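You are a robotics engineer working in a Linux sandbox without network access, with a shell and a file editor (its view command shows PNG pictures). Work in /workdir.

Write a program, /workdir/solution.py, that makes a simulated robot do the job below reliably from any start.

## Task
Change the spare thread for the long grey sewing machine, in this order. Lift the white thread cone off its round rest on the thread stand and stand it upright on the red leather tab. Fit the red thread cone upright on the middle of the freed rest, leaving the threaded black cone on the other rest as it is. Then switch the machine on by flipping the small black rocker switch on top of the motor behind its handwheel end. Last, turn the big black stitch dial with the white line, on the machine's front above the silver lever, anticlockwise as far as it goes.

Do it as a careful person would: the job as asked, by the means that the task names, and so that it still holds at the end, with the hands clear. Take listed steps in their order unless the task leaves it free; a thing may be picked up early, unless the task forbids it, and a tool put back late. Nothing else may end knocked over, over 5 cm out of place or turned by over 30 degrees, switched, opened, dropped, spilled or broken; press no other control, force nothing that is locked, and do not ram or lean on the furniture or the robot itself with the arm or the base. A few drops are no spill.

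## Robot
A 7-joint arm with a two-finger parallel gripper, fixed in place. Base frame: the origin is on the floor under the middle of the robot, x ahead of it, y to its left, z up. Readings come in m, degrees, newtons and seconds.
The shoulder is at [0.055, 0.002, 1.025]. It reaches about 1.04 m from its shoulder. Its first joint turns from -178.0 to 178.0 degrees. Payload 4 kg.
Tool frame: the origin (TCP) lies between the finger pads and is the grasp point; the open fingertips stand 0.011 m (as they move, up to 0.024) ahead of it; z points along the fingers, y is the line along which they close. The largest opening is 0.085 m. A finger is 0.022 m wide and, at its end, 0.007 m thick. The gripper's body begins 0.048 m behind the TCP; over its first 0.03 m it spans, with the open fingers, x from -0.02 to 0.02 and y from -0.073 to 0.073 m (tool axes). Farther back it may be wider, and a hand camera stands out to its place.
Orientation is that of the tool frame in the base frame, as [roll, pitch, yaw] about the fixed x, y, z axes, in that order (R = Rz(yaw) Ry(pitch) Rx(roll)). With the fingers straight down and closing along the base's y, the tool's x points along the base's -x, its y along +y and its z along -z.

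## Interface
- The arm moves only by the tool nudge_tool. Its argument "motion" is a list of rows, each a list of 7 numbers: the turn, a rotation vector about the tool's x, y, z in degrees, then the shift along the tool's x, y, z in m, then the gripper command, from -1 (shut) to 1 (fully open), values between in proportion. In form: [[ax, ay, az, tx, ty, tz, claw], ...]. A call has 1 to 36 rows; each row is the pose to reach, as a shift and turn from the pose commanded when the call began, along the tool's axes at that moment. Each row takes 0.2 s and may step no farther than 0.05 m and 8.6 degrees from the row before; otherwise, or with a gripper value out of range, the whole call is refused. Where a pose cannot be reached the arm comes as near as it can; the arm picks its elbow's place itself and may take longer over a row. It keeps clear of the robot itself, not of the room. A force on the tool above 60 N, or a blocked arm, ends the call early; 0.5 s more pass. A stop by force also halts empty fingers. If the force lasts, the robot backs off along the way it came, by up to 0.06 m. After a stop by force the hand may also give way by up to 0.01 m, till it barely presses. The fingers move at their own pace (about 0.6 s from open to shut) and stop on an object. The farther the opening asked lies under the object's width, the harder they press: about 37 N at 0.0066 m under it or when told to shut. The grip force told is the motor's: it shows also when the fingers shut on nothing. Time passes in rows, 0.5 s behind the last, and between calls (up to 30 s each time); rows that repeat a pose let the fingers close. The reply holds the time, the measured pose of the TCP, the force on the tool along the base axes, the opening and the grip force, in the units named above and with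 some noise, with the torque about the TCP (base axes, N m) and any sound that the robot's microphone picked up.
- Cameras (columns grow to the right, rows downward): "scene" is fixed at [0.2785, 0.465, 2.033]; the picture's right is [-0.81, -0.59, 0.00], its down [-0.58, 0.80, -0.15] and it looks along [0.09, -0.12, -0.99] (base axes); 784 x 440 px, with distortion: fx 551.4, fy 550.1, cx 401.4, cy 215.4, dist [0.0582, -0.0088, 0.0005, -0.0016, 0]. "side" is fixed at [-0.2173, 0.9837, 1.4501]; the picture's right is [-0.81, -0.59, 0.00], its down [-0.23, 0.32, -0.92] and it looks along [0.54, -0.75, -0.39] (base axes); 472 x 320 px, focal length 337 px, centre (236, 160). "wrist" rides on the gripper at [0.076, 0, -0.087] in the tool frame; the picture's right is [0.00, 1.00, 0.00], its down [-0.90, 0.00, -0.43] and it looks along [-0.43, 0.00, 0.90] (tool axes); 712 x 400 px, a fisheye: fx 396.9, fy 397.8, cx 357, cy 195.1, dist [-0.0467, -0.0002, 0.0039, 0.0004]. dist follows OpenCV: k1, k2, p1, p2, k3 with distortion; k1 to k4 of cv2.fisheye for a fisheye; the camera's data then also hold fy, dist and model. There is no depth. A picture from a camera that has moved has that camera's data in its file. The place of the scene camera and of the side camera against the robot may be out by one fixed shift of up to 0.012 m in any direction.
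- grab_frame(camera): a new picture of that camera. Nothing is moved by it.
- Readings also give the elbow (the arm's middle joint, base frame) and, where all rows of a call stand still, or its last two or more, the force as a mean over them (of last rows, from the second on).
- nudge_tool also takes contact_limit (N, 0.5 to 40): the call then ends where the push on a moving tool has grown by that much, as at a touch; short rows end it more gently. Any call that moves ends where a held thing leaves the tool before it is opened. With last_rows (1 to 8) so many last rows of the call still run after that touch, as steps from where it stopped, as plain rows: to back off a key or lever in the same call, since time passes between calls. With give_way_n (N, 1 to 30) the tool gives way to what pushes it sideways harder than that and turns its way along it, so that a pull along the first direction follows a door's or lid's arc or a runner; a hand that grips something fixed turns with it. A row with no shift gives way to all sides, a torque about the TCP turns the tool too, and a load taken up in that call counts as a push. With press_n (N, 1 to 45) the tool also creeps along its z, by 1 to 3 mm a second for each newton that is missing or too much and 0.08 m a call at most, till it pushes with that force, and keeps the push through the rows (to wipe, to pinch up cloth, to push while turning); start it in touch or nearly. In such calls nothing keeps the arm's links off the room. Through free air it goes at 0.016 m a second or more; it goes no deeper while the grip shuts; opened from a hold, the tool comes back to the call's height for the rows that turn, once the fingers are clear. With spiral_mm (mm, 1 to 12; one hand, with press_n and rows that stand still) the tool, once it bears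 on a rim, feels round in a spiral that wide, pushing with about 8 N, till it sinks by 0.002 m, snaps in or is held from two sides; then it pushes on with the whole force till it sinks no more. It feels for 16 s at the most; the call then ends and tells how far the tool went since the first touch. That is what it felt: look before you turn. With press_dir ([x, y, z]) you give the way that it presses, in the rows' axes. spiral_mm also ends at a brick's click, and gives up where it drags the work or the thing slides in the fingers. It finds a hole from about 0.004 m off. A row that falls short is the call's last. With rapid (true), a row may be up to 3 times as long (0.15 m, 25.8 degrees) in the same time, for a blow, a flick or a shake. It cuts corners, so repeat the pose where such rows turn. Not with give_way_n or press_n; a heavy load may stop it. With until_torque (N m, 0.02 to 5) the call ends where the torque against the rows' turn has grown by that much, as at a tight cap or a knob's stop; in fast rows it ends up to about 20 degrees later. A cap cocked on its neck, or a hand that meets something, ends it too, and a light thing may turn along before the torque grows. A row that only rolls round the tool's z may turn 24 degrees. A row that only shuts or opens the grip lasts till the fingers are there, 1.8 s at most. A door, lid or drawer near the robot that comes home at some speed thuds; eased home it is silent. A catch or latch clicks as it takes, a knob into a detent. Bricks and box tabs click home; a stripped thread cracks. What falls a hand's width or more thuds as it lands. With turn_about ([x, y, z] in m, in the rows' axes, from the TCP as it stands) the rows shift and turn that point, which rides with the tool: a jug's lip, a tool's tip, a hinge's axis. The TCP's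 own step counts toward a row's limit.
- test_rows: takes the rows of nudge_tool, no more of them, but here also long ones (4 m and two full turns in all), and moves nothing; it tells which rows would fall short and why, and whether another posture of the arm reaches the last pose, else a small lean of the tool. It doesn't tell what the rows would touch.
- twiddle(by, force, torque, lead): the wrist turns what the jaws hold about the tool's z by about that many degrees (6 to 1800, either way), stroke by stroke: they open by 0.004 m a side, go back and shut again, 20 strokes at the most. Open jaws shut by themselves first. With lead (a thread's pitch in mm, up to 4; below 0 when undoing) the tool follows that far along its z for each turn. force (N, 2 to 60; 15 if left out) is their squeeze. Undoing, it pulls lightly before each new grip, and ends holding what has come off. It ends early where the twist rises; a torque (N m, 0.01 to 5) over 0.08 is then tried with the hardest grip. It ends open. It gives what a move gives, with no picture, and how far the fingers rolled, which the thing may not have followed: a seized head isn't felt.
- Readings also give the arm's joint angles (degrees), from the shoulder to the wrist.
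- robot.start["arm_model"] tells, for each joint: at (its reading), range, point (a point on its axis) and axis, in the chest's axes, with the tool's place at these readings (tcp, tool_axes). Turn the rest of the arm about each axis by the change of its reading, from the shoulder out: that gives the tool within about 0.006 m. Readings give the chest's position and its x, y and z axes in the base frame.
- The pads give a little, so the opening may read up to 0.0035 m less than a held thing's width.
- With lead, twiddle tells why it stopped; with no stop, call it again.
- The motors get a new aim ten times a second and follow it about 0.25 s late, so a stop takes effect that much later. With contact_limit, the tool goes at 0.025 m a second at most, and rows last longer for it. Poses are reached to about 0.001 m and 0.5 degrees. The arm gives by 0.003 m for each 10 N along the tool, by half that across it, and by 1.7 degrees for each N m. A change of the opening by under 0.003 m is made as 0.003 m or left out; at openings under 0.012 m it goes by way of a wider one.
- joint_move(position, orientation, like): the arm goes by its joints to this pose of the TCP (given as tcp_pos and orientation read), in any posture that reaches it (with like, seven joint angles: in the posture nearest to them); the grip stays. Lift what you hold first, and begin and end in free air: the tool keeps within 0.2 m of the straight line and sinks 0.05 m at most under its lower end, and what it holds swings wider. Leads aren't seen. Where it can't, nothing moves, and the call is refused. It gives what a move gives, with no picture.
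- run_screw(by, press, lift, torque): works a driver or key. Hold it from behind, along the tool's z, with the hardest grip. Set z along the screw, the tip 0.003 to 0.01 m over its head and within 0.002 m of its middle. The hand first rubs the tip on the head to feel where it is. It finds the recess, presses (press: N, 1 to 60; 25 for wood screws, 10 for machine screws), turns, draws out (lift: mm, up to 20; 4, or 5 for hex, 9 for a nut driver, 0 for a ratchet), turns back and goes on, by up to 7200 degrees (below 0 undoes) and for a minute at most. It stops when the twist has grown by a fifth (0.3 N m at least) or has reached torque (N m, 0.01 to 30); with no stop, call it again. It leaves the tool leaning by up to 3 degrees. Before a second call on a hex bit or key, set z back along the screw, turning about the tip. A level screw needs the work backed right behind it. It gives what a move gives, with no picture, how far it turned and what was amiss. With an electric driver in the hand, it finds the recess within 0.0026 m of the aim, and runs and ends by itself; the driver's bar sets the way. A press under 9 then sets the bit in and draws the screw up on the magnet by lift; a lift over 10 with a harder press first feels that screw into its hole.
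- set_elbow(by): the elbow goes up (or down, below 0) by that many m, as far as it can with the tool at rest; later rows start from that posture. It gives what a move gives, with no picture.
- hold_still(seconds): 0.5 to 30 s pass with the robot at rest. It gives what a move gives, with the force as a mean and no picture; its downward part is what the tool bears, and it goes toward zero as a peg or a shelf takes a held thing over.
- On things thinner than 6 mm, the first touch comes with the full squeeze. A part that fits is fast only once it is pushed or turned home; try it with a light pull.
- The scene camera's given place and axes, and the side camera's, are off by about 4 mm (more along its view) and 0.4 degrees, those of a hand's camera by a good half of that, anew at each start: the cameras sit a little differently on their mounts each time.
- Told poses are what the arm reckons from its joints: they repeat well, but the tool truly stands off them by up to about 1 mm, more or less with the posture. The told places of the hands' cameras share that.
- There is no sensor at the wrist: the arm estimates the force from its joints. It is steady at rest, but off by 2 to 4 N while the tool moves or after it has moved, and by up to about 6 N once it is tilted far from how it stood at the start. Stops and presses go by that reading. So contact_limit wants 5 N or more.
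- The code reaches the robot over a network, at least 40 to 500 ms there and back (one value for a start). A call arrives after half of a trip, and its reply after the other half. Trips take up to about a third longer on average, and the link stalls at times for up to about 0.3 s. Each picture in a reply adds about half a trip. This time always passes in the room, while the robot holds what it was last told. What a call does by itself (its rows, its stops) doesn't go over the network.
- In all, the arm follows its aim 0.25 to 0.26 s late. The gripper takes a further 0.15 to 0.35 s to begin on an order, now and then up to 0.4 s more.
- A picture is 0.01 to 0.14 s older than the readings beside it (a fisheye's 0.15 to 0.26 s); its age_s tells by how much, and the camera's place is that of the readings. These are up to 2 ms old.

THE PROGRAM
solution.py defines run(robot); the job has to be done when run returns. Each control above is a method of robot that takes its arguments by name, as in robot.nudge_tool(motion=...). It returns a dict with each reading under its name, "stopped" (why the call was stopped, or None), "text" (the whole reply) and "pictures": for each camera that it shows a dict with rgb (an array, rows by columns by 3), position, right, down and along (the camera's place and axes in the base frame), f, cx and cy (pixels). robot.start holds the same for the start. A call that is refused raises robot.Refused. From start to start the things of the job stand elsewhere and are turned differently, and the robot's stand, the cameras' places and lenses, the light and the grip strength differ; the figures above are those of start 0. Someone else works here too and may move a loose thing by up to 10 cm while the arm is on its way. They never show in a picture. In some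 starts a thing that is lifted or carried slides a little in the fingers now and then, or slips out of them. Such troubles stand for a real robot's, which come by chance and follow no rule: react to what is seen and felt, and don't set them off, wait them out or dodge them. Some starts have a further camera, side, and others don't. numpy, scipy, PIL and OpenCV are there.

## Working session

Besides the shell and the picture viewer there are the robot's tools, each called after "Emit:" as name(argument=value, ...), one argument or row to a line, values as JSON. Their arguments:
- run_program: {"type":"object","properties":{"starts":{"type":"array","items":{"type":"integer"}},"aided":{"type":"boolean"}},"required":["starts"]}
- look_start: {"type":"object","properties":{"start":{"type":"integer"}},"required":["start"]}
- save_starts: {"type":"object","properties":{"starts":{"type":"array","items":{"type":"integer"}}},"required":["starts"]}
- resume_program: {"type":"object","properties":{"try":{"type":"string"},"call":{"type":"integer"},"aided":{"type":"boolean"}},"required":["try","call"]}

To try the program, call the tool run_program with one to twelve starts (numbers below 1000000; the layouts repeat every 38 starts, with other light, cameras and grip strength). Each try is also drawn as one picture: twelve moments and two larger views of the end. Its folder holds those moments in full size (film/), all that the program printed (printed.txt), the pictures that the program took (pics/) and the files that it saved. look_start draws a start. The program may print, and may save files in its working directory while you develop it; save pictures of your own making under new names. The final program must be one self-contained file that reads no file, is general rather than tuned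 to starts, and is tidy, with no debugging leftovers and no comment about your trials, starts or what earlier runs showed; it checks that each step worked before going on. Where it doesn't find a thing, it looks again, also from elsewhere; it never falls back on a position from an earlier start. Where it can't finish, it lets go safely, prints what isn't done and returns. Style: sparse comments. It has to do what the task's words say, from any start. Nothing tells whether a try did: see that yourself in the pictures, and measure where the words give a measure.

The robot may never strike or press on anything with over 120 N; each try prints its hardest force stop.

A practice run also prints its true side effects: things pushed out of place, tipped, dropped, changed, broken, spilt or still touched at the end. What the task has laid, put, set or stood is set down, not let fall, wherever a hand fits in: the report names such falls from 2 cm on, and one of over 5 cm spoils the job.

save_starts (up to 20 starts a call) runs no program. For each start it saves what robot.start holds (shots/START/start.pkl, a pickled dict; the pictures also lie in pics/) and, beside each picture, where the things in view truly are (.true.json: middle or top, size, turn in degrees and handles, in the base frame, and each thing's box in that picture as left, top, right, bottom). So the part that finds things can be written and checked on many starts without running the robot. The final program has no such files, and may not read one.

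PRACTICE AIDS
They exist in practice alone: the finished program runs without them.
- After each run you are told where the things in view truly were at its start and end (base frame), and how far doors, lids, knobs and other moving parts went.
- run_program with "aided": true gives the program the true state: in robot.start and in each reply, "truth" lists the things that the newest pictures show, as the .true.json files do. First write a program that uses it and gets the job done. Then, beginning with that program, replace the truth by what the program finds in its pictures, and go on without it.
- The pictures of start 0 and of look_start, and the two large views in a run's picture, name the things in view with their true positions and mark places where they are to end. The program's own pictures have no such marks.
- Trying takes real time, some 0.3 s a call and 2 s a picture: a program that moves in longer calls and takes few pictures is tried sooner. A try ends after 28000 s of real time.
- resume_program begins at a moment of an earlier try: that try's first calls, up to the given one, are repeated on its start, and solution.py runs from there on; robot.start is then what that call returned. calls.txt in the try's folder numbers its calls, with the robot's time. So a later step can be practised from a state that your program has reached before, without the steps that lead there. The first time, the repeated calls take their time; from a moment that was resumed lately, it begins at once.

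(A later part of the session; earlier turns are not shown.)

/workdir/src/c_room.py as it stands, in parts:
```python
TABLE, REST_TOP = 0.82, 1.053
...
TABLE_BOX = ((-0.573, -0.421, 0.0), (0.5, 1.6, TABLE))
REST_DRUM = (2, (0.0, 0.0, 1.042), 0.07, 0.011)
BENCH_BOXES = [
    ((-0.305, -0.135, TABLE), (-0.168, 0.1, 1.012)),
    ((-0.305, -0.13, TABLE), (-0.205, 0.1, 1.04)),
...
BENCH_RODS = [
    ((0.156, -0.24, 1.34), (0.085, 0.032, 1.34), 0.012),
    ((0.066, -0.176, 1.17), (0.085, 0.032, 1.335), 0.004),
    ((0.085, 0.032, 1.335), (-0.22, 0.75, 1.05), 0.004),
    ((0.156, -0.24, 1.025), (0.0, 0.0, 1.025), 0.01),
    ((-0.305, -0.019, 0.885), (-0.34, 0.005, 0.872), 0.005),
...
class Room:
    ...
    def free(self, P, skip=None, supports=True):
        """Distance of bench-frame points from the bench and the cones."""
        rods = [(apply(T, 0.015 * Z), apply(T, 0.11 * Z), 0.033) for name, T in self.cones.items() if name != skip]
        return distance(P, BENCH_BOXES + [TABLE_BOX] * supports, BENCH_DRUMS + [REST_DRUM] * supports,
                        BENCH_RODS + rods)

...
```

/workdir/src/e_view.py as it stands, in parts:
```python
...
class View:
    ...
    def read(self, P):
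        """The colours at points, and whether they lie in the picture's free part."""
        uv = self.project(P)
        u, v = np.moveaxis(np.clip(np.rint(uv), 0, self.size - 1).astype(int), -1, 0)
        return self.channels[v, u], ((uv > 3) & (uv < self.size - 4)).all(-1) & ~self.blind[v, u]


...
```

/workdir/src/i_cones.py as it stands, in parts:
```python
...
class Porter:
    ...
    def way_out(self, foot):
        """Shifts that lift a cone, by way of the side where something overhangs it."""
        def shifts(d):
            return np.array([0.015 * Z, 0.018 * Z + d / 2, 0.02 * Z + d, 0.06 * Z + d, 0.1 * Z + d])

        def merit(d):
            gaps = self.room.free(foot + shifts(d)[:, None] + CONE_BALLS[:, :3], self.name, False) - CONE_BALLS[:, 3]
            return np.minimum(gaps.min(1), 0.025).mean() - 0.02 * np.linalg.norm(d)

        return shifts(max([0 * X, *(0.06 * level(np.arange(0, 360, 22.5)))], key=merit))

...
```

```bash
cd /workdir; cat src/h_survey.py src/j_controls.py src/g_eyes.py
```

```text
# Hand camera views of the work area: target, distance, heading, pitch.
OVERVIEWS = [(vec(-0.25, -0.24, TABLE), 0.46, 90, 80), (vec(-0.4, -0.27, TABLE), 0.38, 45, 65),
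             (vec(-0.13, -0.29, TABLE), 0.38, 110, 65), (vec(-0.3, -0.25, TABLE), 0.4, 90, 45),
             (vec(-0.42, -0.12, TABLE), 0.38, 0, 65)]
CONE_ENDS = np.outer((0, CONE_HEIGHT), Z)
ROUND_A_CONE = [(0.28, 90, 60), (0.3, 0, 70), (0.28, 180, 55), (0.28, 60, 35)]


def first(results):
    return next((result for result in results if result is not None), None)


class Survey:
    """Finds the bench and keeps track of the cones and the tab on it."""

    def __init__(self, arm):
        self.arm, self.room, self.eyes = arm, arm.room, Eyes(arm)
        self.scene = self.tab = None

    def begin(self):
        view = self.rough_bench()
        self.room.cones["white"] = pose(REST_TOP * Z)
        if view is not None:
            self.note(view)
        for view in self.looks(OVERVIEWS):
            T = fit_bench(view, np.eye(4), (0.02, 0.02, 0, 0, 0, 2))
            if T is not None:
                self.room.bench, self.room.doubt = self.room.bench @ T, 0.005
                view.camera = inverse(T) @ view.camera
                break
        else:
            raise Failed("the hand camera does not find the bench")
        views = chain([view], self.sweep())
        while self.tab is None or "red" not in self.room.cones:
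            view = next(views, None)
            if view is None:
                raise Failed("the leather tab is not in sight" if self.tab is None else "the red cone is not in sight")
            self.note(view)
        self.centre_on_rest()

    def rough_bench(self):
        """Places the bench from the fixed cameras; gives the scene camera's view, if that could be matched to it."""
        for lift in (0, 0.1, 0.1):
            if lift:
                self.arm.line(shifted(self.arm.target, lift * Z), contact_limit=8)
            for name in ("scene", "side"):
                if name not in self.arm.robot.start["pictures"]:
                    continue
                picture = self.eyes.grab(name)
                view = View(picture, camera_pose(picture))
                T = find_bench(view)
                T = None if T is None else fit_bench(view, T, (0.015, 0.015, 0.008, 0.4, 0.4, 2))
                if T is not None:
                    yaw = np.degrees(np.arctan2(T[1, 0], T[0, 0]))
                    self.room.bench, self.room.doubt = pose(apply(T, TABLE * Z) * (X + Y), turn(Z, yaw)), 0.025
                    if name == "side":
                        return None
                    self.scene = view.camera = inverse(T) @ view.camera
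                    return view
        raise Failed("the bench is not in sight")

    def centre_on_rest(self):
        cone, rest = self.inspect("white", find_rest)
        if rest is None:
            raise Failed("the white cone on its rest is not in sight")
        off = rest - REST_TOP * Z
        self.room.bench, self.room.doubt = self.room.bench @ pose(off), 0.0
        self.room.cones["white"] = shifted(cone, -off)

    def glance(self):
        """The scene camera's view, if it has been matched to the bench."""
        if self.scene is not None:
            yield View(self.eyes.grab("scene"), self.scene)

    def looks(self, places, **options):
        for place in places:
            try:
                yield self.eyes.look(*place, **options)
            except Failed:
                continue

    def sweep(self):
        yield from self.glance()
        for view in self.looks(OVERVIEWS[1:] + OVERVIEWS[:1]):
            yield view
            yield from self.glance()

    def round(self, name):
        """Near views of a cone: from where the hand is, then from other sides."""
        middle = waist(self.room.cones[name])
        camera = self.arm.tool @ self.eyes.mount
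        if np.linalg.norm(middle - camera[:3, 3]) < 0.32 and angle(middle - camera[:3, 3], camera[:3, 2]) < 25:
            yield self.eyes.wrist()
        yield from self.looks([(middle, *place) for place in ROUND_A_CONE], skip=name)

    def table(self, step, height=TABLE, middle=vec(-0.25, -0.2, 0), radius=0.45):
        """The free places of the table."""
        P = grid(vec(*middle[:2], height), radius, step)
        return P[(P[:, :2] > TABLE_BOX[0][:2]).all(1) & (distance(P + 0.015 * Z, BENCH_BOXES, BENCH_DRUMS) > 0.015)]

    def unmasked(self, view):
        """A view without what the known cones cover."""
        cones = list(self.room.cones.values()) + ([] if self.arm.held is None else [self.arm.tool @ self.arm.held])
        return view.without(*(apply(T, CONE_HULL) for T in cones))

    def note(self, view):
        """Takes over the places of the red cone on the table and of the tab, where a view shows them."""
        red = find_cone(view, "red", cone_guesses(view, "red", self.table(0.005)))
        if red is not None:
            self.room.cones["red"] = red
        tab = find_tab(self.unmasked(view), self.table(0.006, TABLE + TAB[2]))
        if tab is not None:
            self.tab = tab

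    def shifted_things(self):
        """Looks at the table anew; tells whether the red cone or the tab is no longer where it was."""
        before = self.room.cones["red"], self.tab
        for view in (self.eyes.wrist(), *self.glance()):
            self.note(view)
        red, tab = (np.linalg.norm((A - B)[:3, 3]) for A, B in zip(before, (self.room.cones["red"], self.tab)))
        return red > 0.02 or tab > 0.008

    def inspect(self, name, find_support):
        """A standing cone and its support, measured in one view."""
        last, cone = self.room.cones[name], None
        for view in self.round(name):
            seen = find_cone(view, name, [last, *cone_guesses(view, name, grid(last[:3, 3], 0.05, 0.004))])
            if seen is not None:
                cone = self.room.cones[name] = seen
                support = find_support(self.unmasked(view))
                if support is not None:
                    return cone, support
        return cone, None

    def spot(self, name):
        """Where a cone is to stand: the middle of the rest, or as near the tab's middle as there is room."""
        if name == "red":
            return REST_TOP * Z
        middle = self.tab[:3, 3]
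        spots = grid(middle, 0.016, 0.001)
        clear = self.room.free(spots[:, None] + CONE_HULL, name, False).min(1)
        return spots[np.argmax(np.minimum(clear, 0.007) - 0.4 * np.linalg.norm(spots - middle, axis=1))]

    def seated(self, name, leeway):
        """Whether a cone is seen to stand where it belongs."""
        tabs = [self.tab]

        def confirm_tab(view):
            """Much of the tab is hidden under the cone, so two sightings have to agree."""
            tab = find_tab(view, self.table(0.004, TABLE + TAB[2], self.room.cones[name][:3, 3], 0.16), 0.3)
            if tab is None or any(np.linalg.norm((tab - T)[:3, 3]) < 0.007 for T in tabs):
                return tab
            tabs.append(tab)
            return None

        cone, support = self.inspect(name, find_rest if name == "red" else confirm_tab)
        if cone is None:
            cone = self.search(name)
        if not standing(cone):
            return False
        if name == "red":
            return np.linalg.norm(cone[:3, 3] - (REST_TOP * Z if support is None else support)) < 0.007 + leeway
        if support is None:
            support = first(confirm_tab(self.unmasked(view)) for view in self.sweep())
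        if support is None:
            raise Failed("the leather tab is not in sight")
        self.tab = support
        return np.linalg.norm(cone[:3, 3] - self.spot(name)) < 0.01 + leeway

    def close_up(self, name):
        """The pose of the cone before the hand, or None."""
        last, view = self.room.cones[name], self.eyes.wrist()
        foot = last[:3, 3] if standing(last) else vec(*last[:2, 3], TABLE)
        for radius in (0.02, 0.05 if foot[2] > 1 else 0.13):
            guesses = cone_guesses(view, name, grid(foot, radius, 0.005), not standing(last))
            cone = find_cone(view, name, [last, *guesses])
            if cone is not None:
                self.room.cones[name] = cone
                return cone
        return None

    def search(self, name):
        """Looks for a cone, standing or lying, round where it was, till two views from different places agree."""
        last, seen = self.room.cones[name][:3, 3], []
        places = ((grid(REST_TOP * Z, 0.05, 0.004), False), (self.table(0.005, TABLE, last, 0.4), False),
                  (self.table(0.01, TABLE, last, 0.4), True))

        def views():
            yield self.eyes.wrist()
            yield from self.glance()
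            self.arm.slide(0.12 * Z)
            for heading, cone in ((90, self.room.cones[name]), (0, seen[-1][0] if seen else self.room.cones[name])):
                yield from self.looks([(waist(cone), 0.33, heading, 80, 90)], skip=name)
                yield from self.glance()
            yield from self.sweep()

        for view in views():
            eye = view.camera[:3, 3]
            for feet, lying in places:
                cone = find_cone(view, name, cone_guesses(view, name, feet, lying))
                if cone is None:
                    continue
                for other, other_eye in seen:
                    miss = np.linalg.norm(apply(cone, CONE_ENDS) - apply(other, CONE_ENDS), axis=1).max()
                    if miss < 0.015 and np.linalg.norm(eye - other_eye) > 0.05:
                        self.room.cones[name] = cone
                        return cone
                seen.append((cone, eye))
        raise Failed(f"the {name} cone is not in sight")


ROCKER_LOOKS = [(ROCKER, 0.17, 0, 78, 90), (ROCKER, 0.2, 90, 70), (ROCKER, 0.2, 0, 60), (ROCKER, 0.25, 45, 80)]
DIAL_LOOKS = [(DIAL, 0.19, 0, 24), (DIAL, 0.22, 20, 36), (DIAL, 0.22, -20, 36), (DIAL, 0.25, 0, 48)]
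DIAL_STOP = 60  # where the white line stands at the anticlockwise stop


def tip_on(point, R):
    """The pose that puts the lowest edge of the shut fingertips on a point."""
    corners = np.array([(x, y, fingertip(0)) for x in (-0.011, 0.011) for y in (-0.007, 0.007)]) @ R.T
    return pose(point - corners[corners[:, 2] < corners[:, 2].min() + 0.0005].mean(0), R)


def see(survey, looks, find, read, what):
    """A control's place and setting."""
    for view in survey.looks(looks):
        place = find(view)
        setting = None if place is None else read(view, place)
        if setting is not None:
            return place, setting
    raise Failed(f"the {what} is not in sight")


def press_rocker(arm, point, most):
    """Pushes on a slant, the way the rocker's top goes, in small steps till it clicks."""
    slant, ways, costs = vec(0.5, 0, -0.866), [], []
    for pitch in (70, 60, 50):
        for heading in range(-90, 91, 30):
            for roll in (0, 180, 90, -90):
                start = tip_on(point - 0.004 * slant, aim(heading, pitch, roll))
                ways.append([shifted(start, height * Z) for height in (0.055, 0.03, 0.01)])
                costs.append(np.sqrt(abs(heading) / 5) + (70 - pitch) / 5 + 2 * (roll % 180 > 0))
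    arm.fingers(0)
    above, _, near = ways[arm.reach(arm.rate(ways, 0, costs=costs))]
    start = shifted(near, -0.01 * Z)
    arm.line(start, step=0.008)
    idle = arm.force
    for depth in np.arange(0.003, 0.045, 0.0015):
        stopped = arm.line(shifted(start, depth * slant))
        if stopped or "click" in arm.reply["text"] or np.linalg.norm(arm.force - idle) > most:
            break
        if start[2, 3] - arm.tool[2, 3] > 0.016 + most * 0.0002:
            break
    arm.line(shifted(arm.tool, 0.015 * Z), above, step=0.008)
    arm.fingers(OPEN)


def switch_on(survey):
    presses = [(0.004, 25), (0.0025, 35), (0.0055, 45), (0.004, 50)]
    while True:
        rocker, on = see(survey, ROCKER_LOOKS, find_rocker, read_rocker, "rocker switch")
        if on:
            return
        if not presses:
            raise Failed("the rocker switch does not flip")
        offset, most = presses.pop(0)
        press_rocker(survey.arm, rocker + vec(offset, 0, 0.0053), most)


def about_dial(face, T, degrees):
    """A pose turned anticlockwise about the dial's axis."""
    return pose(face, turn(-X, degrees)) @ pose(-face) @ T


def dial_ways(arm, face, sweep):
    ways, costs = [], []
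    for tilt in (0, 15, 30, 45, 60):
        for roll in (0, 180):
            R, s = aim(0, tilt, roll), np.sin(np.radians(tilt))
            grip = pose(face + (DIAL_DEPTH - 0.005 - 0.011 * s) * X - fingertip(0.055) * R[:, 2] - 0.007 * s * s * Z, R)
            for lead in range(-30, 31, 10):
                turned = [about_dial(face, grip, lead + d * sweep) for d in np.linspace(-0.5, 0.5, 5)]
                ways.append([turned[0] @ pose(-0.07 * Z), turned[0] @ pose(-0.035 * Z), *turned,
                             turned[-1] @ pose(-0.05 * Z)])
                costs.append(tilt / 20)
    return arm.rate(ways, 0.066, least=0.001, costs=costs)


def turn_dial(survey):
    """Turns the dial a little past where its stop should be, or till the stop is felt, then reads its line."""
    arm, grip, before = survey.arm, 0.05, None
    for _ in range(7):
        face, line = see(survey, DIAL_LOOKS, find_dial, read_dial, "dial")
        left = DIAL_STOP - line
        if left < 2.5 or (left < 5 and before is not None and line - before < 1):
            return
        if before is not None and line - before < 5:
            grip = max(grip - 0.004, 0.04)
        before = line
        for sweep in (left + 10, min(left + 10, 42), min(left + 10, 28)):
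            options = dial_ways(arm, face, sweep)
            if len(options.way):
                break
        arm.fingers(0.07)
        way = options.ways[arm.reach(options)]
        if not arm.line(way[2], step=0.01):
            arm.fingers(grip)
            free = np.clip(left - 8, 0, sweep)
            if not arm.rows([about_dial(face, way[2], d) for d in np.arange(3, free, 3)]):
                arm.rows([about_dial(face, way[2], d) for d in np.arange(free, sweep, 1.0)], until_torque=0.7)
            arm.fingers(0.07)
        arm.line(arm.target @ pose(-0.05 * Z), step=0.01)
        arm.fingers(OPEN)
    raise Failed("the dial does not come to its stop")


def check_cones(porter):
    for name in ("red", "white"):
        if not porter.survey.seated(name, 0.006):
            porter.move(name)
    next(porter.survey.looks(OVERVIEWS), None)


def let_go(porter):
    arm = porter.arm
    with suppress(Failed, arm.robot.Refused):
        porter.put_back()
        if arm.held is None:
            arm.fingers(OPEN)
    if arm.held is not None:
        print(f"The {porter.name} cone is still in the hand: no safe place for it could be reached.")


def run(robot):
    survey = Survey(Arm(robot))
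    porter = Porter(survey)
    steps = [("finding the things on the bench", survey.begin),
             ("standing the white cone on the leather tab", lambda: porter.move("white")),
             ("fitting the red cone on the rest", lambda: porter.move("red")),
             ("switching the machine on", lambda: switch_on(survey)),
             ("turning the stitch dial to its stop", lambda: turn_dial(survey)),
             ("checking that both cones still stand in their places", lambda: check_cones(porter))]
    for k, (_, step) in enumerate(steps):
        try:
            step()
        except (Failed, robot.Refused) as trouble:
            print(f"Stopped: {trouble}. Not done: {'; '.join(what for what, _ in steps[k:])}.")
            let_go(porter)
            return
    print("All steps are done.")


HEADINGS = np.arange(0, 360, 15)


class Eyes:
    """Takes pictures and places their cameras in the bench frame."""

    def __init__(self, arm):
        self.arm, self.mounts = arm, []
        picture = arm.robot.start["pictures"]["wrist"]
        self.mount = self.told = inverse(arm.measured) @ camera_pose(picture)
        self.calibrate(picture)

    def calibrate(self, picture):
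        if len(self.mounts) < 3 and self.arm.gap > OPEN - 0.001:
            mount = find_mount(picture, self.told, self.arm.gap)
            if mount is not None:
                self.mounts.append(mount[:3, 3])
                self.mount = pose(np.median(self.mounts, 0), self.told[:3, :3])

    def grab(self, camera):
        return self.arm.robot.grab_frame(camera=camera)["pictures"][camera]

    def wrist(self):
        """The hand camera's view, without what the fingers cover."""
        self.arm.read(self.arm.robot.hold_still(seconds=0.5))
        picture, tool = self.grab("wrist"), self.arm.tool
        self.calibrate(picture)
        tip, y = fingertip(self.arm.gap), self.arm.gap / 2
        pad = (0, 0), (0.009, 0), (0, 0.038), (0.016, 0.038)
        link = (0, 0.038), (0.035, 0.038), (0.035, 0.08), (0, 0.08)
        return View(picture, tool @ self.mount).without(*(
            apply(tool, [(x, s * (y + side), tip - back) for x in (-0.012, 0.012) for side, back in corners])
            for s in (1, -1) for corners in (pad, link)))

    def look(self, target, distance, heading, pitch, spread=45, skip=None):
        """A hand camera's view of a target, from about this heading and pitch."""
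        ways, costs = [], []
        for dh in np.arange(-spread, spread + 1, 15):
            for dp in (0, -12, 12, -24):
                for roll, cost in ((0, 0), (180, 0.5), (90, 1), (-90, 1)):
                    R = aim(heading + dh, pitch + dp, roll) @ turn(Z, 90)
                    eye = target - distance * R[:, 2]
                    if not self.arm.room.hides(eye, target[None], skip)[0]:
                        ways.append([pose(eye, R) @ inverse(self.mount)])
                        costs.append(cost + 4 * abs(dh) / spread + abs(dp) / 6)
        if not ways:
            raise Failed("there is no clear view")
        self.arm.reach(self.arm.rate(ways, self.arm.gap, least=0.015, costs=costs))
        return self.wrist()
```

```bash
cd /workdir; cat src/b_kin.py; cat dev/log.py dev/odd.py; cat build.sh; ls runs | tail -30
```

```text
class Kinematics:
    """Batched kinematics of the arm, in radians."""

    def __init__(self, model, chest):
        self.limits = np.radians(model["range"])
        T, points, axes = pose(np.array(chest)), [], []
        for point, axis, at in zip(model["point"], model["axis"], model["at"]):
            point, axis = np.array(point), unit(np.array(axis))
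            points.append(apply(T, point))
            axes.append(T[:3, :3] @ axis)
            back = turn(axis, -at)
            T = T @ pose(point - back @ point, back)
        self.points, self.axes = np.array(points), np.array(axes)
        tool_axes = Rotation.from_matrix(np.array(model["tool_axes"]).T).as_matrix()
        self.tool = T @ pose(model["tcp"], tool_axes)
        self.shoulder = vec(*self.points[0, :2], self.points[1, 2])
        self.upper, self.fore, self.hand = np.diff([*self.points[[1, 3, 5], 2], self.tool[2, 3]])

    def links(self, q):
        """How each link has moved from the upright posture; the last entry is the tool's pose."""
        out = np.zeros((len(q), 8, 4, 4))
        out[..., 3, 3] = 1
        for i, (point, axis) in enumerate(zip(self.points, self.axes)):
            K = np.cross(np.eye(3), axis)
            R = np.eye(3) + np.sin(q[:, i, None, None]) * K + (1 - np.cos(q[:, i, None, None])) * (K @ K)
            out[:, i, :3, :3], out[:, i, :3, 3] = R, point - R @ point
            if i:
                out[:, i] = out[:, i - 1] @ out[:, i]
        out[:, 7] = out[:, 6] @ self.tool
        return out

    def follow(self, q, goals, rounds=3):
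        """The nearest postures that reach the goals, and whether they do."""
        for k in range(rounds + 1):
            L = self.links(q)
            tool = L[:, 7]
            twist = 0.5 * np.cross(tool[:, :3, :3], goals[:, :3, :3], axis=1).sum(2)
            error = np.hstack([goals[:, :3, 3] - tool[:, :3, 3], 0.3 * twist])
            if k == rounds:
                return q, np.linalg.norm(error, axis=1) < 0.001
            axes = np.einsum("nkij,kj->nki", L[:, :7, :3, :3], self.axes)
            points = np.einsum("nkij,kj->nki", L[:, :7, :3, :3], self.points) + L[:, :7, :3, 3]
            J = np.concatenate([np.cross(axes, tool[:, None, :3, 3] - points), 0.3 * axes], 2)
            gain = np.linalg.solve(J.transpose(0, 2, 1) @ J + 1e-4 * np.eye(6), error[..., None])
            q = q + np.clip((J @ gain)[..., 0], -0.3, 0.3)

    def postures(self, goals, swivels=np.arange(-100, 101, 20)):
        """Postures for each goal, over elbow places and both shoulder and wrist sides."""
        index, swivel, s2, s6 = (a.ravel() for a in np.meshgrid(
            np.arange(len(goals)), np.radians(swivels), [1, -1], [1, -1]))
        G = goals[index]
        wrist = G[:, :3, 3] - self.hand * G[:, :3, 2] - self.shoulder
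        d = np.linalg.norm(wrist, axis=1, keepdims=True)
        n = wrist / d
        side = unit(np.cross(Z, n) + 1e-9)
        out = np.cross(n, side) * np.cos(swivel)[:, None] + side * np.sin(swivel)[:, None]
        c = np.clip((self.upper ** 2 + d ** 2 - self.fore ** 2) / (2 * self.upper * d), -1, 1)
        upper = n * c + out * np.sqrt(1 - c ** 2)
        hinge = np.cross(out, n)
        fore = unit(wrist - self.upper * upper)
        A, B = (np.stack([np.cross(hinge, v), hinge, v], 2) for v in (upper, fore))

        def ball(R, s):
            return (np.arctan2(s * R[:, 1, 2], s * R[:, 0, 2]), s * np.arccos(np.clip(R[:, 2, 2], -1, 1)),
                    np.arctan2(s * R[:, 2, 1], -s * R[:, 2, 0]))

        q = np.column_stack([*ball(A, s2), np.radians(angle(upper, fore)),
                             *ball(B.transpose(0, 2, 1) @ G[:, :3, :3] @ self.tool[:3, :3].T, s6)])
        q *= np.sign(self.axes.sum(1))
        keep = self.slack(q) > 0
        q, reached = self.follow(q[keep], G[keep], 4)
        return index[keep][reached], q[reached]

    def slack(self, q):
        """Degrees left to the nearest joint limit or to the stretched elbow."""
        room = np.minimum(q - self.limits[:, 0], self.limits[:, 1] - q).min(1)
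        return np.degrees(np.minimum(room, q[:, 3] - 0.2))



import pickle, time as _time
np.set_printoptions(precision=4, suppress=True, linewidth=200)
_S = {"n": 0}
import builtins
def print(*a):
    with open("log.txt", "a") as f: builtins.print(*a, file=f)
    if a and str(a[0]).startswith(("Stopped", "All steps")): builtins.print(*a)
def _mm(v): return str(np.round(np.asarray(v) * 1000, 1).tolist()).replace(" ", "")
def _f(v):
    if v is None: return "None"
    if isinstance(v, tuple): return "(" + ", ".join(_f(x) for x in v) + ")"
    if isinstance(v, np.ndarray) and v.shape == (4, 4): return _mm(v[:3, 3]) + ("" if v[2, 2] > .9 else " LYING" + str(v[:3, 2].round(2))) + f"@{np.degrees(np.arctan2(v[1,0],v[0,0])):.1f}"
    if isinstance(v, np.ndarray) and v.shape == (3,): return _mm(v)
    if isinstance(v, (float, np.floating)): return f"{v:.2f}"
    return str(v)[:60]
def _t(): return f"{_S['arm'].reply['time']:6.1f}" if 'arm' in _S else '   0.0'
def _wrap(owner, name, args=lambda *a, **k: "", before=False):
    get = owner.get if isinstance(owner, dict) else lambda n: getattr(owner, n)
    f = get(name)
    def g(*a, **k):
        if before: print(_t(), ">", name, args(*a, **k))
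        c = _time.process_time()
        try: r = f(*a, **k)
        except Exception as e:
            print(_t(), "!!", name, type(e).__name__, _f(e.args[0]) if e.args else ""); raise
        if not before: print(_t(), " ", name, args(*a, **k), "=", _f(r), f"[{_time.process_time()-c:.1f}s]")
        return r
    owner.__setitem__(name, g) if isinstance(owner, dict) else setattr(owner, name, g)
_G = globals()
_fit = fit
def fit(*a, **k):
    r = _fit(*a, **k); _S["share"] = max(_S.get("share", 0), r[1]); return r
_wrap(_G, "find_cone", lambda v, n, g: f"{getattr(v,'tag','')} {n}{' lying' * (len(g) > 0 and not standing(g[0]))} share {_S.pop('share', 0):.2f}")
for _n in ("find_tab", "find_rest", "find_rocker", "read_rocker", "find_dial", "read_dial", "fit_bench"): _wrap(_G, _n, lambda v, *a: getattr(v, "tag", "") + f" share {_S.pop('share', 0):.2f}")
for _n in ("switch_on", "turn_dial", "check_cones"): _wrap(_G, _n, before=True)
for _n in ("pick", "put", "put_back", "recover"): _wrap(Porter, _n, lambda s, *a: _f(a[0]) if a and not callable(a[0]) else "", True)
_wrap(Porter, "lower", lambda s, spot, sh: f"spot {_mm(spot)} foot {_f(s.arm.tool @ s.arm.held)} F {s.arm.force.round(1)}")
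_wrap(Survey, "seated", lambda s, n, l: n); _wrap(Survey, "search", lambda s, n: n, True)
_wrap(Arm, "travel", lambda s, p: f"len {np.diag(apart(p[:-1], p[1:])).sum():.1f} legs {len(p)-1} to {_mm(s.tool[:3,3])} z {s.tool[:3,2].round(2)}")
_read = Arm.read
def _r(s, reply):
    _S["arm"] = s
    extra = [l for l in reply.get("text", "").split("\n") if l.startswith("heard") or "out of reach" in l]
    if reply.get("stopped") or extra: print(f"{reply['time']:6.1f}", "  *", (reply.get("stopped") or "")[:200], extra, "F", reply["wrist_force"], "M", reply["wrist_torque"], "z", reply["tcp_pos"][2])
    if s.held is not None and abs(reply["finger_gap"] - s.gap) > .0003: print(f"{reply['time']:6.1f}", "  * gap", s.gap, "->", reply["finger_gap"])
    _read(s, reply)
Arm.read = _r
_wrap(Arm, "hold", lambda s, c: f"gap {s.gap} force {s.reply['grasp_force']} in tool {_mm(s.held[:3,3])}")
_grab = Eyes.grab
def _g(s, camera):
    o = s.arm.robot.grab_frame(camera=camera); _S["n"] += 1; _S["last"] = o; _S["cam"] = camera
    return o["pictures"][camera]
Eyes.grab = _g
def _keep(view, arm):
    view.tag = f"{_S['cam']}{_S['n']:02d}"; o = _S["last"]
    if not _S.get("dry"): pickle.dump(dict(pic=o["pictures"][_S["cam"]], camera=view.camera, blind=np.packbits(view.blind), bench=arm.bench, tool=arm.tool, held=arm.held, gap=arm.gap, cones=dict(arm.room.cones), truth=o.get("truth")), open(view.tag + ".pkl", "wb"))
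    return view
_wrist, _glance = Eyes.wrist, Survey.glance
Eyes.wrist = lambda s: _keep(_wrist(s), s.arm)
Survey.glance = lambda s: (_keep(v, s.arm) for v in _glance(s))
_begin = Survey.begin
def _b(s):
    _begin(s); B = s.room.bench; print(_t(), "bench", _f(B), "tab in base", _f(B @ s.tab), "red in base", _f(B @ s.room.cones["red"]))
Survey.begin = _b
_run = run
def run(robot):
    jm = robot.joint_move
    class _R:
        def __getattr__(s, n): return getattr(robot, n)
        def joint_move(s, **k):
            try: return jm(**k)
            except robot.Refused as e:
                a = _S["arm"]
                print(_t(), "  REFUSED", str(e)[:300], "from", np.degrees(a.q).round(), _mm(a.measured[:3, 3]), "to", np.round(k["like"]), _mm(k["position"])); raise
    return _run(_R())
import glob,re,json,sys,numpy as np
for p in sorted(glob.glob(f'/workdir/runs/{sys.argv[1]}*/log.txt')):
    L=open(p).read().split('\n'); c=lambda pat: sum(bool(re.search(pat,l)) for l in L)
    jumps=[]
    for name,pat in (('white',r'find_cone \w* white .*= (\[.*?\])'),('red',r'find_cone \w* red .*= (\[.*?\])'),('tab',r'find_tab .*= (\[.*?\])')):
        last=None
        for l in L:
            if 'hold gap' in l and name!='tab' and cur==name: last=None
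            m=re.search(r'> pick (\w+)',l); cur=m.group(1) if m else (cur if l is not L[0] else None)
            m=re.search(pat,l)
            if m:
                q=np.array(json.loads(m.group(1)))
                if last is not None and np.linalg.norm(q-last)>8: jumps.append(f"{name}{np.linalg.norm(q-last):.0f}@{l.split()[0]}")
                last=q
    d=dict(picks=c('> pick')-2,puts=c(r'> put $')-2,drop=c('> recover'),search=c('> search'),refused=c('REFUSED'),replan=c('travel.*= False'),fail=c('!!.*Failed'),lowerF=c('lower.*= False'),
      unseated=c('seated.*= False'),rock=c('find_rocker')-2,dial=c('find_dial')-2,click=c('heard: click')-1,thud=c('thud'),bench=c('fit_bench.*= None'),rest=c('find_rest.*= None'),
      white=c(r'find_cone wrist\d+ white.*= None'),reach=c('out of reach'),stops=sum('stopped in' in l and 'as was asked' not in l and 'torque' not in l for l in L))
    low=min(float(m.group(1)) for l in L for m in [re.search(r'find_cone.* share (\S+) = \[',l)] if m)
    print(p.split('/')[-2],{k:v for k,v in d.items() if v},jumps,'low share',low,'' if 'All steps' in L[-2] else L[-2][:80])
#!/bin/bash
cd /workdir; cat src/[a-z]_*.py > lib.py; cat lib.py "$@" > solution.py; python3 -m py_compile solution.py
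017_start17
017_start21
018_start21
019_start21
020_start27
020_start28
020_start29
020_start30
020_start31
020_start32
020_start33
020_start34
021_start10
021_start12
021_start13
021_start36
021_start37
021_start9
022_start112
022_start113
022_start116
022_start123
022_start124
022_start126
022_start127
022_start129
022_start140
022_start149
023_start129
024_start129
```

```bash
cd /workdir; python3 - <<'EOF'
import re
p='src/c_room.py'; s=open(p).read()
s=s.replace('''REST_DRUM = (2, (0.0, 0.0, 1.042), 0.07, 0.011)
''','''REST_DRUM = (2, (0.0, 0.0, 1.042), 0.07, 0.011)
REST_PIN = ((0.0, 0.0, REST_TOP), (0.0, 0.0, REST_TOP + 0.073), 0.004)
''')
s=s.replace('''                        BENCH_RODS + rods)''','''                        BENCH_RODS + [REST_PIN] * supports + rods)''')
open(p,'w').write(s)
p='src/i_cones.py'; s=open(p).read()
s=s.replace('''        """Shifts that lift a cone, by way of the side where something overhangs it."""
        def shifts(d):''','''        """Shifts that lift a cone: straight off the rest's pin, or by the side where something overhangs it."""
        if foot[2] > 1:
            return np.outer((0.015, 0.035, 0.06, 0.09, 0.125), Z)

        def shifts(d):''')
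open(p,'w').write(s)
EOF
./build.sh dev/log.py; cat src/f_find.py | sed -n 1,140p; cat src/e_view.py
```

```text
STRIP_X, STRIP_Y = (-0.572, 0.5), (-0.42, -0.267)
ROLL, ROLL_RADIUS = vec(0.031, -0.0915, TABLE), 0.124
OTHER_REST = vec(0.066, -0.176, REST_TOP)
TAB = vec(0.055, 0.03, 0.003)  # half length, half width, thickness
ROCKER = vec(-0.171, -0.059, 1.013)
DIAL, DIAL_DEPTH = vec(-0.325, 0.009, 0.925), 0.02
CONE_RADII = {"white": (0.0272, 0.0198), "red": (0.0293, 0.0223)}  # at the heights of CONE_LEVELS
CONE_LEVELS, FLANGE = (0.015, 0.095), 0.033
CONE_HULL = np.vstack([r * level(np.arange(0, 360, 15)) + h * Z
                       for h, r in ((0, FLANGE), (0.105, 0.024), (CONE_HEIGHT, 0.014))])


def finger_outline(gap):
    tip, parts = fingertip(OPEN), []
    for s in (1, -1):
        y = s * gap / 2
        parts += [edge((0.0083, y + s * 0.001, tip), (0.0083, y + s * 0.006, tip), -Z, DARK, 10),
                  edge((0.007, y, tip), (-0.008, y, tip), -Z, DARK),
                  edge((-0.011, y, tip - 0.003), (-0.011, y, tip - 0.034), X, DARK, 20)]
    return joined(*parts)


def bench_outline(eye):
    (x0, x1), (y0, y1) = STRIP_X, STRIP_Y
    few = np.arange(0, 360, 30.0)
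    return joined(edge((x0, y0, TABLE), (x1, y0, TABLE), Y, GREENER, 30),
                  edge((x0, y1, TABLE), (x1, y1, TABLE), -Y, GREENER, 50),
                  edge((x0, y0, TABLE), (x0, y1, TABLE), X, GREENER),
                  edge((x0 + 0.002, y1, TABLE), (x0 + 0.002, 0.1, TABLE), X, PALE, 20),
                  ring(ROLL, ROLL_RADIUS, DARK, np.arange(150, 300, 5.0)),
                  ring(vec(0.0375, -0.0705, 0.865), 0.0143, DARK, few),
                  ring(vec(-0.2441, -0.0118, 1.037), 0.0102, DARK, few),
                  ring(vec(-0.2487, 0.0132, 1.037), 0.0133, DARK, few),
                  ring(vec(-0.2526, -0.2015, 0.9835), 0.0068, DARK, few, turn(X, 90)),
                  ring(REST_TOP * Z, 0.0564, DARK, few), ring(OTHER_REST, 0.0564, DARK, few))


def cone_outline(name, eye):
    (h0, h1), (r0, r1) = CONE_LEVELS, CONE_RADII[name]
    facing = np.degrees(np.arctan2(eye[1], eye[0]))
    half = np.degrees(np.arccos(np.clip((r0 + (r1 - r0) * (eye[2] - h0) / (h1 - h0)) / np.hypot(*eye[:2]), -1, 1)))
    front = facing + np.linspace(-half, half, 24)
    steep, body = eye[2] > 4 * np.hypot(*eye[:2]), REDDER if name == "red" else ANY
    parts = [ring(0.001 * Z, FLANGE, ANY, front if eye[2] > 0 else np.arange(0, 360, 15.0))]
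    if steep:
        parts.append(ring(0.103 * Z, r1 - 0.0005, body, facing + np.arange(120, 241, 10.0)))
    if half < 150:
        parts += [edge(r0 * side + h0 * Z, r1 * side + h1 * Z, -side, body, 5 if steep else 14)
                  for side in level(facing + vec(half, -half))]
    if eye[2] > CONE_HEIGHT + 0.02:
        parts.append(ring(CONE_HEIGHT * Z, 0.01, DARK, np.arange(0, 360, 20.0)))
    else:
        parts.append(ring(CONE_HEIGHT * Z, 0.012, ANY, front[::3]))
    if name == "red":
        parts.append(ring(0.1217 * Z, 0.0131, -REDDER, front[1:-1:2]))
        if not steep:
            parts.append(ring(0.0108 * Z, 0.029, REDDER, front[2:-2:2]))
    return joined(*parts)


def find_mount(picture, told, gap):
    """The hand camera's pose on the tool, from where the open fingers show."""
    view, outline = View(picture, told), finger_outline(gap)
    tries = [fit(view, lambda eye: outline, pose(d), (0.003, 0.003, 0.003, 0, 0, 0), (12, 8, 4, 2), 0.1)
             for d in (0 * Y, 0.003 * Y, -0.003 * Y)]
    T, share = max(tries, key=lambda t: t[1])
    return inverse(T) @ told if share > 0.85 else None


def find_bench(view):
    """The bench's rough pose, from its green strip and its dark webbing roll."""
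    floor, patch = (np.stack([*np.meshgrid(a, a), np.zeros((len(a), len(a)))], -1)
                    for a in (np.arange(-160, 161) * 0.01, np.arange(-80, 81) * 0.01))
    colours, shown = view.read(floor + TABLE * Z)
    green = np.float32(ramp(colours[..., GREEN], 0.1, 0.22) * shown)
    dark = np.float32(ramp(-colours[..., LIGHT], 0.4, 0.75) * shown)
    best = 0.42, None
    for yaw in range(0, 360, 3):
        x, y, _ = np.moveaxis(patch @ turn(Z, yaw), -1, 0)
        off_strip = np.maximum.reduce([STRIP_X[0] - x, x - STRIP_X[1], STRIP_Y[0] - y, y - STRIP_Y[1]])
        off_roll = np.hypot(x - ROLL[0], y - ROLL[1]) - ROLL_RADIUS
        score = 0
        for seen, off, weight in ((green, off_strip, 0.7), (dark, off_roll, 0.3)):
            inner, outer = off < 0, (off > 0) & (off < 0.06)
            score += weight * cv2.filter2D(seen, -1, np.float32(inner / inner.sum() - outer / outer.sum()))
        if score.max() > best[0]:
            best = score.max(), pose(floor.reshape(-1, 3)[score.argmax()], turn(Z, yaw))
    return best[1]


def fit_bench(view, T, freedom):
    """Tries places across the strip first, as its long edges settle all but the place along it."""
    for axis in (1, 0):
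        T, share = max((fit(view, bench_outline, shifted(T, d * T[:3, axis]), freedom, (8, 5, 3, 2), needed=0.2)
                        for d in np.linspace(-0.035, 0.035, 11)), key=lambda t: t[1])
    return T if share > 0.45 else None


def placings(points, turns):
    poses = np.tile(np.eye(4), (len(points), len(turns), 1, 1))
    poses[..., :3, :3], poses[..., :3, 3] = turns, points[:, None]
    return poses.reshape(-1, 4, 4)


def grid(middle, radius, step):
    a = np.arange(-round(radius / step), round(radius / step) + 1) * step
    points = np.stack([*np.meshgrid(a, a), np.zeros((len(a), len(a)))], -1).reshape(-1, 3)
    return middle + points[np.linalg.norm(points, axis=1) <= radius]


def peaks(poses, scores, count, least):
    """The best poses that are not alike."""
    scores, marks = scores.copy(), apply_each(poses, 0.05 * np.eye(3)).reshape(len(poses), 9)
    for _ in range(count):
        if len(scores) and scores.max() > least:
            k = scores.argmax()
            yield poses[k]
            scores[np.linalg.norm(marks - marks[k], axis=1) < 0.02] = 0


def coloured(name, colours):
    if name == "red":
        return ramp(colours[..., RED], 0.25, 0.45)
    return ramp(colours[..., LIGHT], -0.8, -0.5) * ramp(-np.abs(colours[..., 1:]).max(-1), -0.22, -0.14)


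def cone_guesses(view, name, feet, lying=False):
    """Likely poses of a cone whose foot's middle is over one of the given points."""
    if lying:
        slope = np.degrees(np.arctan((FLANGE - CONE_RADII[name][1]) / 0.107))
        poses = placings(feet + FLANGE * Z, turn(Z, np.arange(0, 360, 12)) @ turn(Y, 90 + slope))
    else:
        poses = placings(feet, [np.eye(3)])
    poses = poses[view.read(apply_each(poses, vec(0, 0, 0.06)[None])[:, 0])[1]]
    if not len(poses):
        return []
    eyes = np.einsum("nij,ni->nj", poses[:, :3, :3], view.camera[:3, 3] - poses[:, :3, 3])
    facing = poses.copy()


LIGHT, GREEN, RED = range(3)


def camera_pose(picture):
    axes = np.column_stack([picture["right"], picture["down"], picture["along"]])
    return pose(picture["position"], Rotation.from_matrix(axes).as_matrix())


def ramp(value, low, high):
    return np.clip((value - low) / (high - low), 0, 1)


class View:
    """A picture as logarithmic light, green and red channels, with its camera's pose."""

    def __init__(self, picture, camera):
        self.camera = camera
        self.focal = vec(picture["f"], picture.get("fy", picture["f"]))
        self.centre = vec(picture["cx"], picture["cy"])
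        self.dist, self.fisheye = picture.get("dist", np.zeros(5)), picture.get("model") == "fisheye"
        rgb = np.log(cv2.GaussianBlur(np.float32(picture["rgb"]), (0, 0), 0.7) + 12)
        pixels = rgb[::4, ::4].reshape(-1, 3)
        pale = pixels[(np.ptp(pixels, axis=1) < 0.22) & (pixels.max(1) < np.log(262))]
        pale = pale if len(pale) > 200 else pixels
        r, g, b = np.moveaxis(rgb - np.median(pale[pale[:, 1] >= np.percentile(pale[:, 1], 70)], 0), 2, 0)
        self.channels = np.dstack([(r + g + b) / 3, g - b - np.maximum(r - g, 0), r - g - np.maximum(g - b, 0) / 2])
        self.size, self.blind = vec(*r.shape[::-1]), np.zeros(r.shape, bool)

    def without(self, *bodies):
        """The same view, blind to what the convex bodies (sets of points) cover."""
        mask = np.zeros(self.blind.shape, np.uint8)
        for body in bodies:
            cv2.fillConvexPoly(mask, cv2.convexHull(np.int32(self.project(body))), 1)
        view = copy(self)
        view.blind = self.blind | (cv2.dilate(mask, np.ones((7, 7), np.uint8)) > 0)
        return view

    def eye(self, T):
        return apply(inverse(T), self.camera[:3, 3])

    def project(self, P):
        x, y, z = np.moveaxis(apply(inverse(self.camera), P), -1, 0)
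        k = self.dist
        if self.fisheye:
            r = np.hypot(x, y) + 1e-12
            t = np.arctan2(r, z)
            scale = t * np.polyval([*k[3::-1], 1], t * t) / r
            return np.stack([x * scale, y * scale], -1) * self.focal + self.centre
        x, y = x / np.maximum(z, 1e-3), y / np.maximum(z, 1e-3)
        r2 = np.minimum(x * x + y * y, 2)
        scale = np.polyval([k[4], k[1], k[0], 1], r2) + 2 * k[2] * y + 2 * k[3] * x
        return np.stack([x * scale + k[3] * r2, y * scale + k[2] * r2], -1) * self.focal + self.centre

    def sample(self, uv):
        return np.stack([ndimage.map_coordinates(self.channels[..., c], np.moveaxis(uv[..., ::-1], -1, 0),
                                                 order=1, mode="nearest") for c in range(3)], -1)

    def read(self, P):
        """The colours at points, and whether they lie in the picture's free part."""
        uv = self.project(P)
        u, v = np.moveaxis(np.clip(np.rint(uv), 0, self.size - 1).astype(int), -1, 0)
        return self.channels[v, u], ((uv > 3) & (uv < self.size - 4)).all(-1) & ~self.blind[v, u]


@dataclass
class Outline:
    """Points on edges, each with a point further along its edge, one inside it, and its look.

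    The look weighs the channels so that the inside is the higher side; all zeros accept any edge.
    """
    points: np.ndarray
    ahead: np.ndarray
    inside: np.ndarray
    look: np.ndarray

    def only(self, keep):
        return Outline(*(part[keep] for part in vars(self).values()))


DARK, PALE, GREENER, REDDER, ANY = vec(-1, 0, 0), vec(1, 0, 0), vec(0, 2, 0), vec(0, 0, 1), vec(0, 0, 0)


def joined(*outlines):
    return Outline(*(np.vstack(parts) for parts in zip(*(vars(o).values() for o in outlines))))


def edge(a, b, inward, look, n=12):
    a, b = np.array(a, float), np.array(b, float)
    points = a + (np.arange(n)[:, None] + 0.5) / n * (b - a)
    return Outline(points, points + 1e-3 * unit(b - a), points + 1e-3 * np.array(inward), np.tile(look, (n, 1)))


def ring(middle, radius, look, degrees=np.arange(0, 360, 10.0), axes=np.eye(3)):
    points, ahead, inside = (middle + r * level(degrees + d) @ axes.T
                             for r, d in ((radius, 0), (radius, 1), (radius - 1e-3, 0)))
    return Outline(points, ahead, inside, np.tile(look, (len(degrees), 1)))


def oblong(middle, a, b, look, n=10):
    """The straight parts of a level rectangle with half sides a and b."""
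    return joined(*(edge(middle + s * u - 0.75 * v, middle + s * u + 0.75 * v, -s * unit(u), look, n)
                    for u, v in ((a * X, b * Y), (b * Y, a * X)) for s in (1, -1)))


def edge_profiles(view, outline, T, reach):
    """Pixels, inward normals and the edge strength at each whole pixel along the normals."""
    uv, ahead, inside = (view.project(apply(T, P)) for P in (outline.points, outline.ahead, outline.inside))
    normal = unit((ahead - uv) @ [[0, 1], [-1, 0]] + 1e-12)
    normal *= np.sign(np.sum(normal * (inside - uv), 1, keepdims=True))
    profile = view.sample(uv[:, None] + np.arange(-reach - 2, reach + 3)[:, None] * normal[:, None])
    change = profile[:, 2:] - profile[:, :-2]
    signed = np.einsum("nkc,nc->nk", change, outline.look)
    return uv, normal, np.where(outline.look.any(1)[:, None], signed, np.linalg.norm(change, axis=2))


def fit(view, model, T, freedom, reaches=(8, 5, 3, 2), faint=0.06, needed=0.5):
    """Moves a model onto the picture's edges; gives its pose and the share of its outline that is met.

    model(eye) is the outline seen from an eye, both in the model's own frame; freedom is how far it
    may well shift along (m) and turn about (degrees) its own axes; the needed share must be in view.
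    """
    first, freedom, x, share = T, np.array(freedom, float), np.zeros(6), 0.0

    def moved(x):
        step = x * freedom
        return first @ pose(step[:3], Rotation.from_rotvec(step[3:], degrees=True).as_matrix())

    for reach in reaches:
        outline = model(view.eye(moved(x)))
        shown = view.read(apply(moved(x), outline.points))[1]
        if shown.mean() < needed:
            return first, 0.0
        outline = outline.only(shown)
        uv, normal, strength = edge_profiles(view, outline, moved(x), reach)
        before, here, after = strength[:, :-2], strength[:, 1:-1], strength[:, 2:]
        offsets = np.arange(-reach, reach + 1)
        crests = np.where((here >= before) & (here > after) & (here > faint), here, 0)
        best = np.arange(len(uv)), (np.sqrt(crests) * np.exp(-0.5 * (offsets / reach) ** 2)).argmax(1)
        bend = np.minimum(before[best] - 2 * here[best] + after[best], -1e-6)
        found = offsets[best[1]] + np.clip((before[best] - after[best]) / (2 * bend), -0.5, 0.5)
        weight = np.minimum(crests[best] / (3 * faint), 1)

        def misses(x):
            return np.sum((view.project(apply(moved(x), outline.points)) - uv) * normal, 1) - found

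        for _ in range(4):
            miss = misses(x)
            J = np.column_stack([(misses(x + 1e-3 * e) - miss) / 1e-3 for e in np.eye(6)])
            w = weight / (1 + (miss / (0.4 * reach)) ** 2) ** 2 / 4
            x = x - np.linalg.solve(J.T @ (w[:, None] * J) + np.eye(6), J.T @ (w * miss) + x)
        pixel = np.linalg.norm(outline.points - view.eye(moved(x)), axis=1) / view.focal[0]
        share = np.mean((np.abs(misses(x)) < np.maximum(1.5, 0.0008 / pixel)) & (weight > 0))
    return moved(x), float(share)
```

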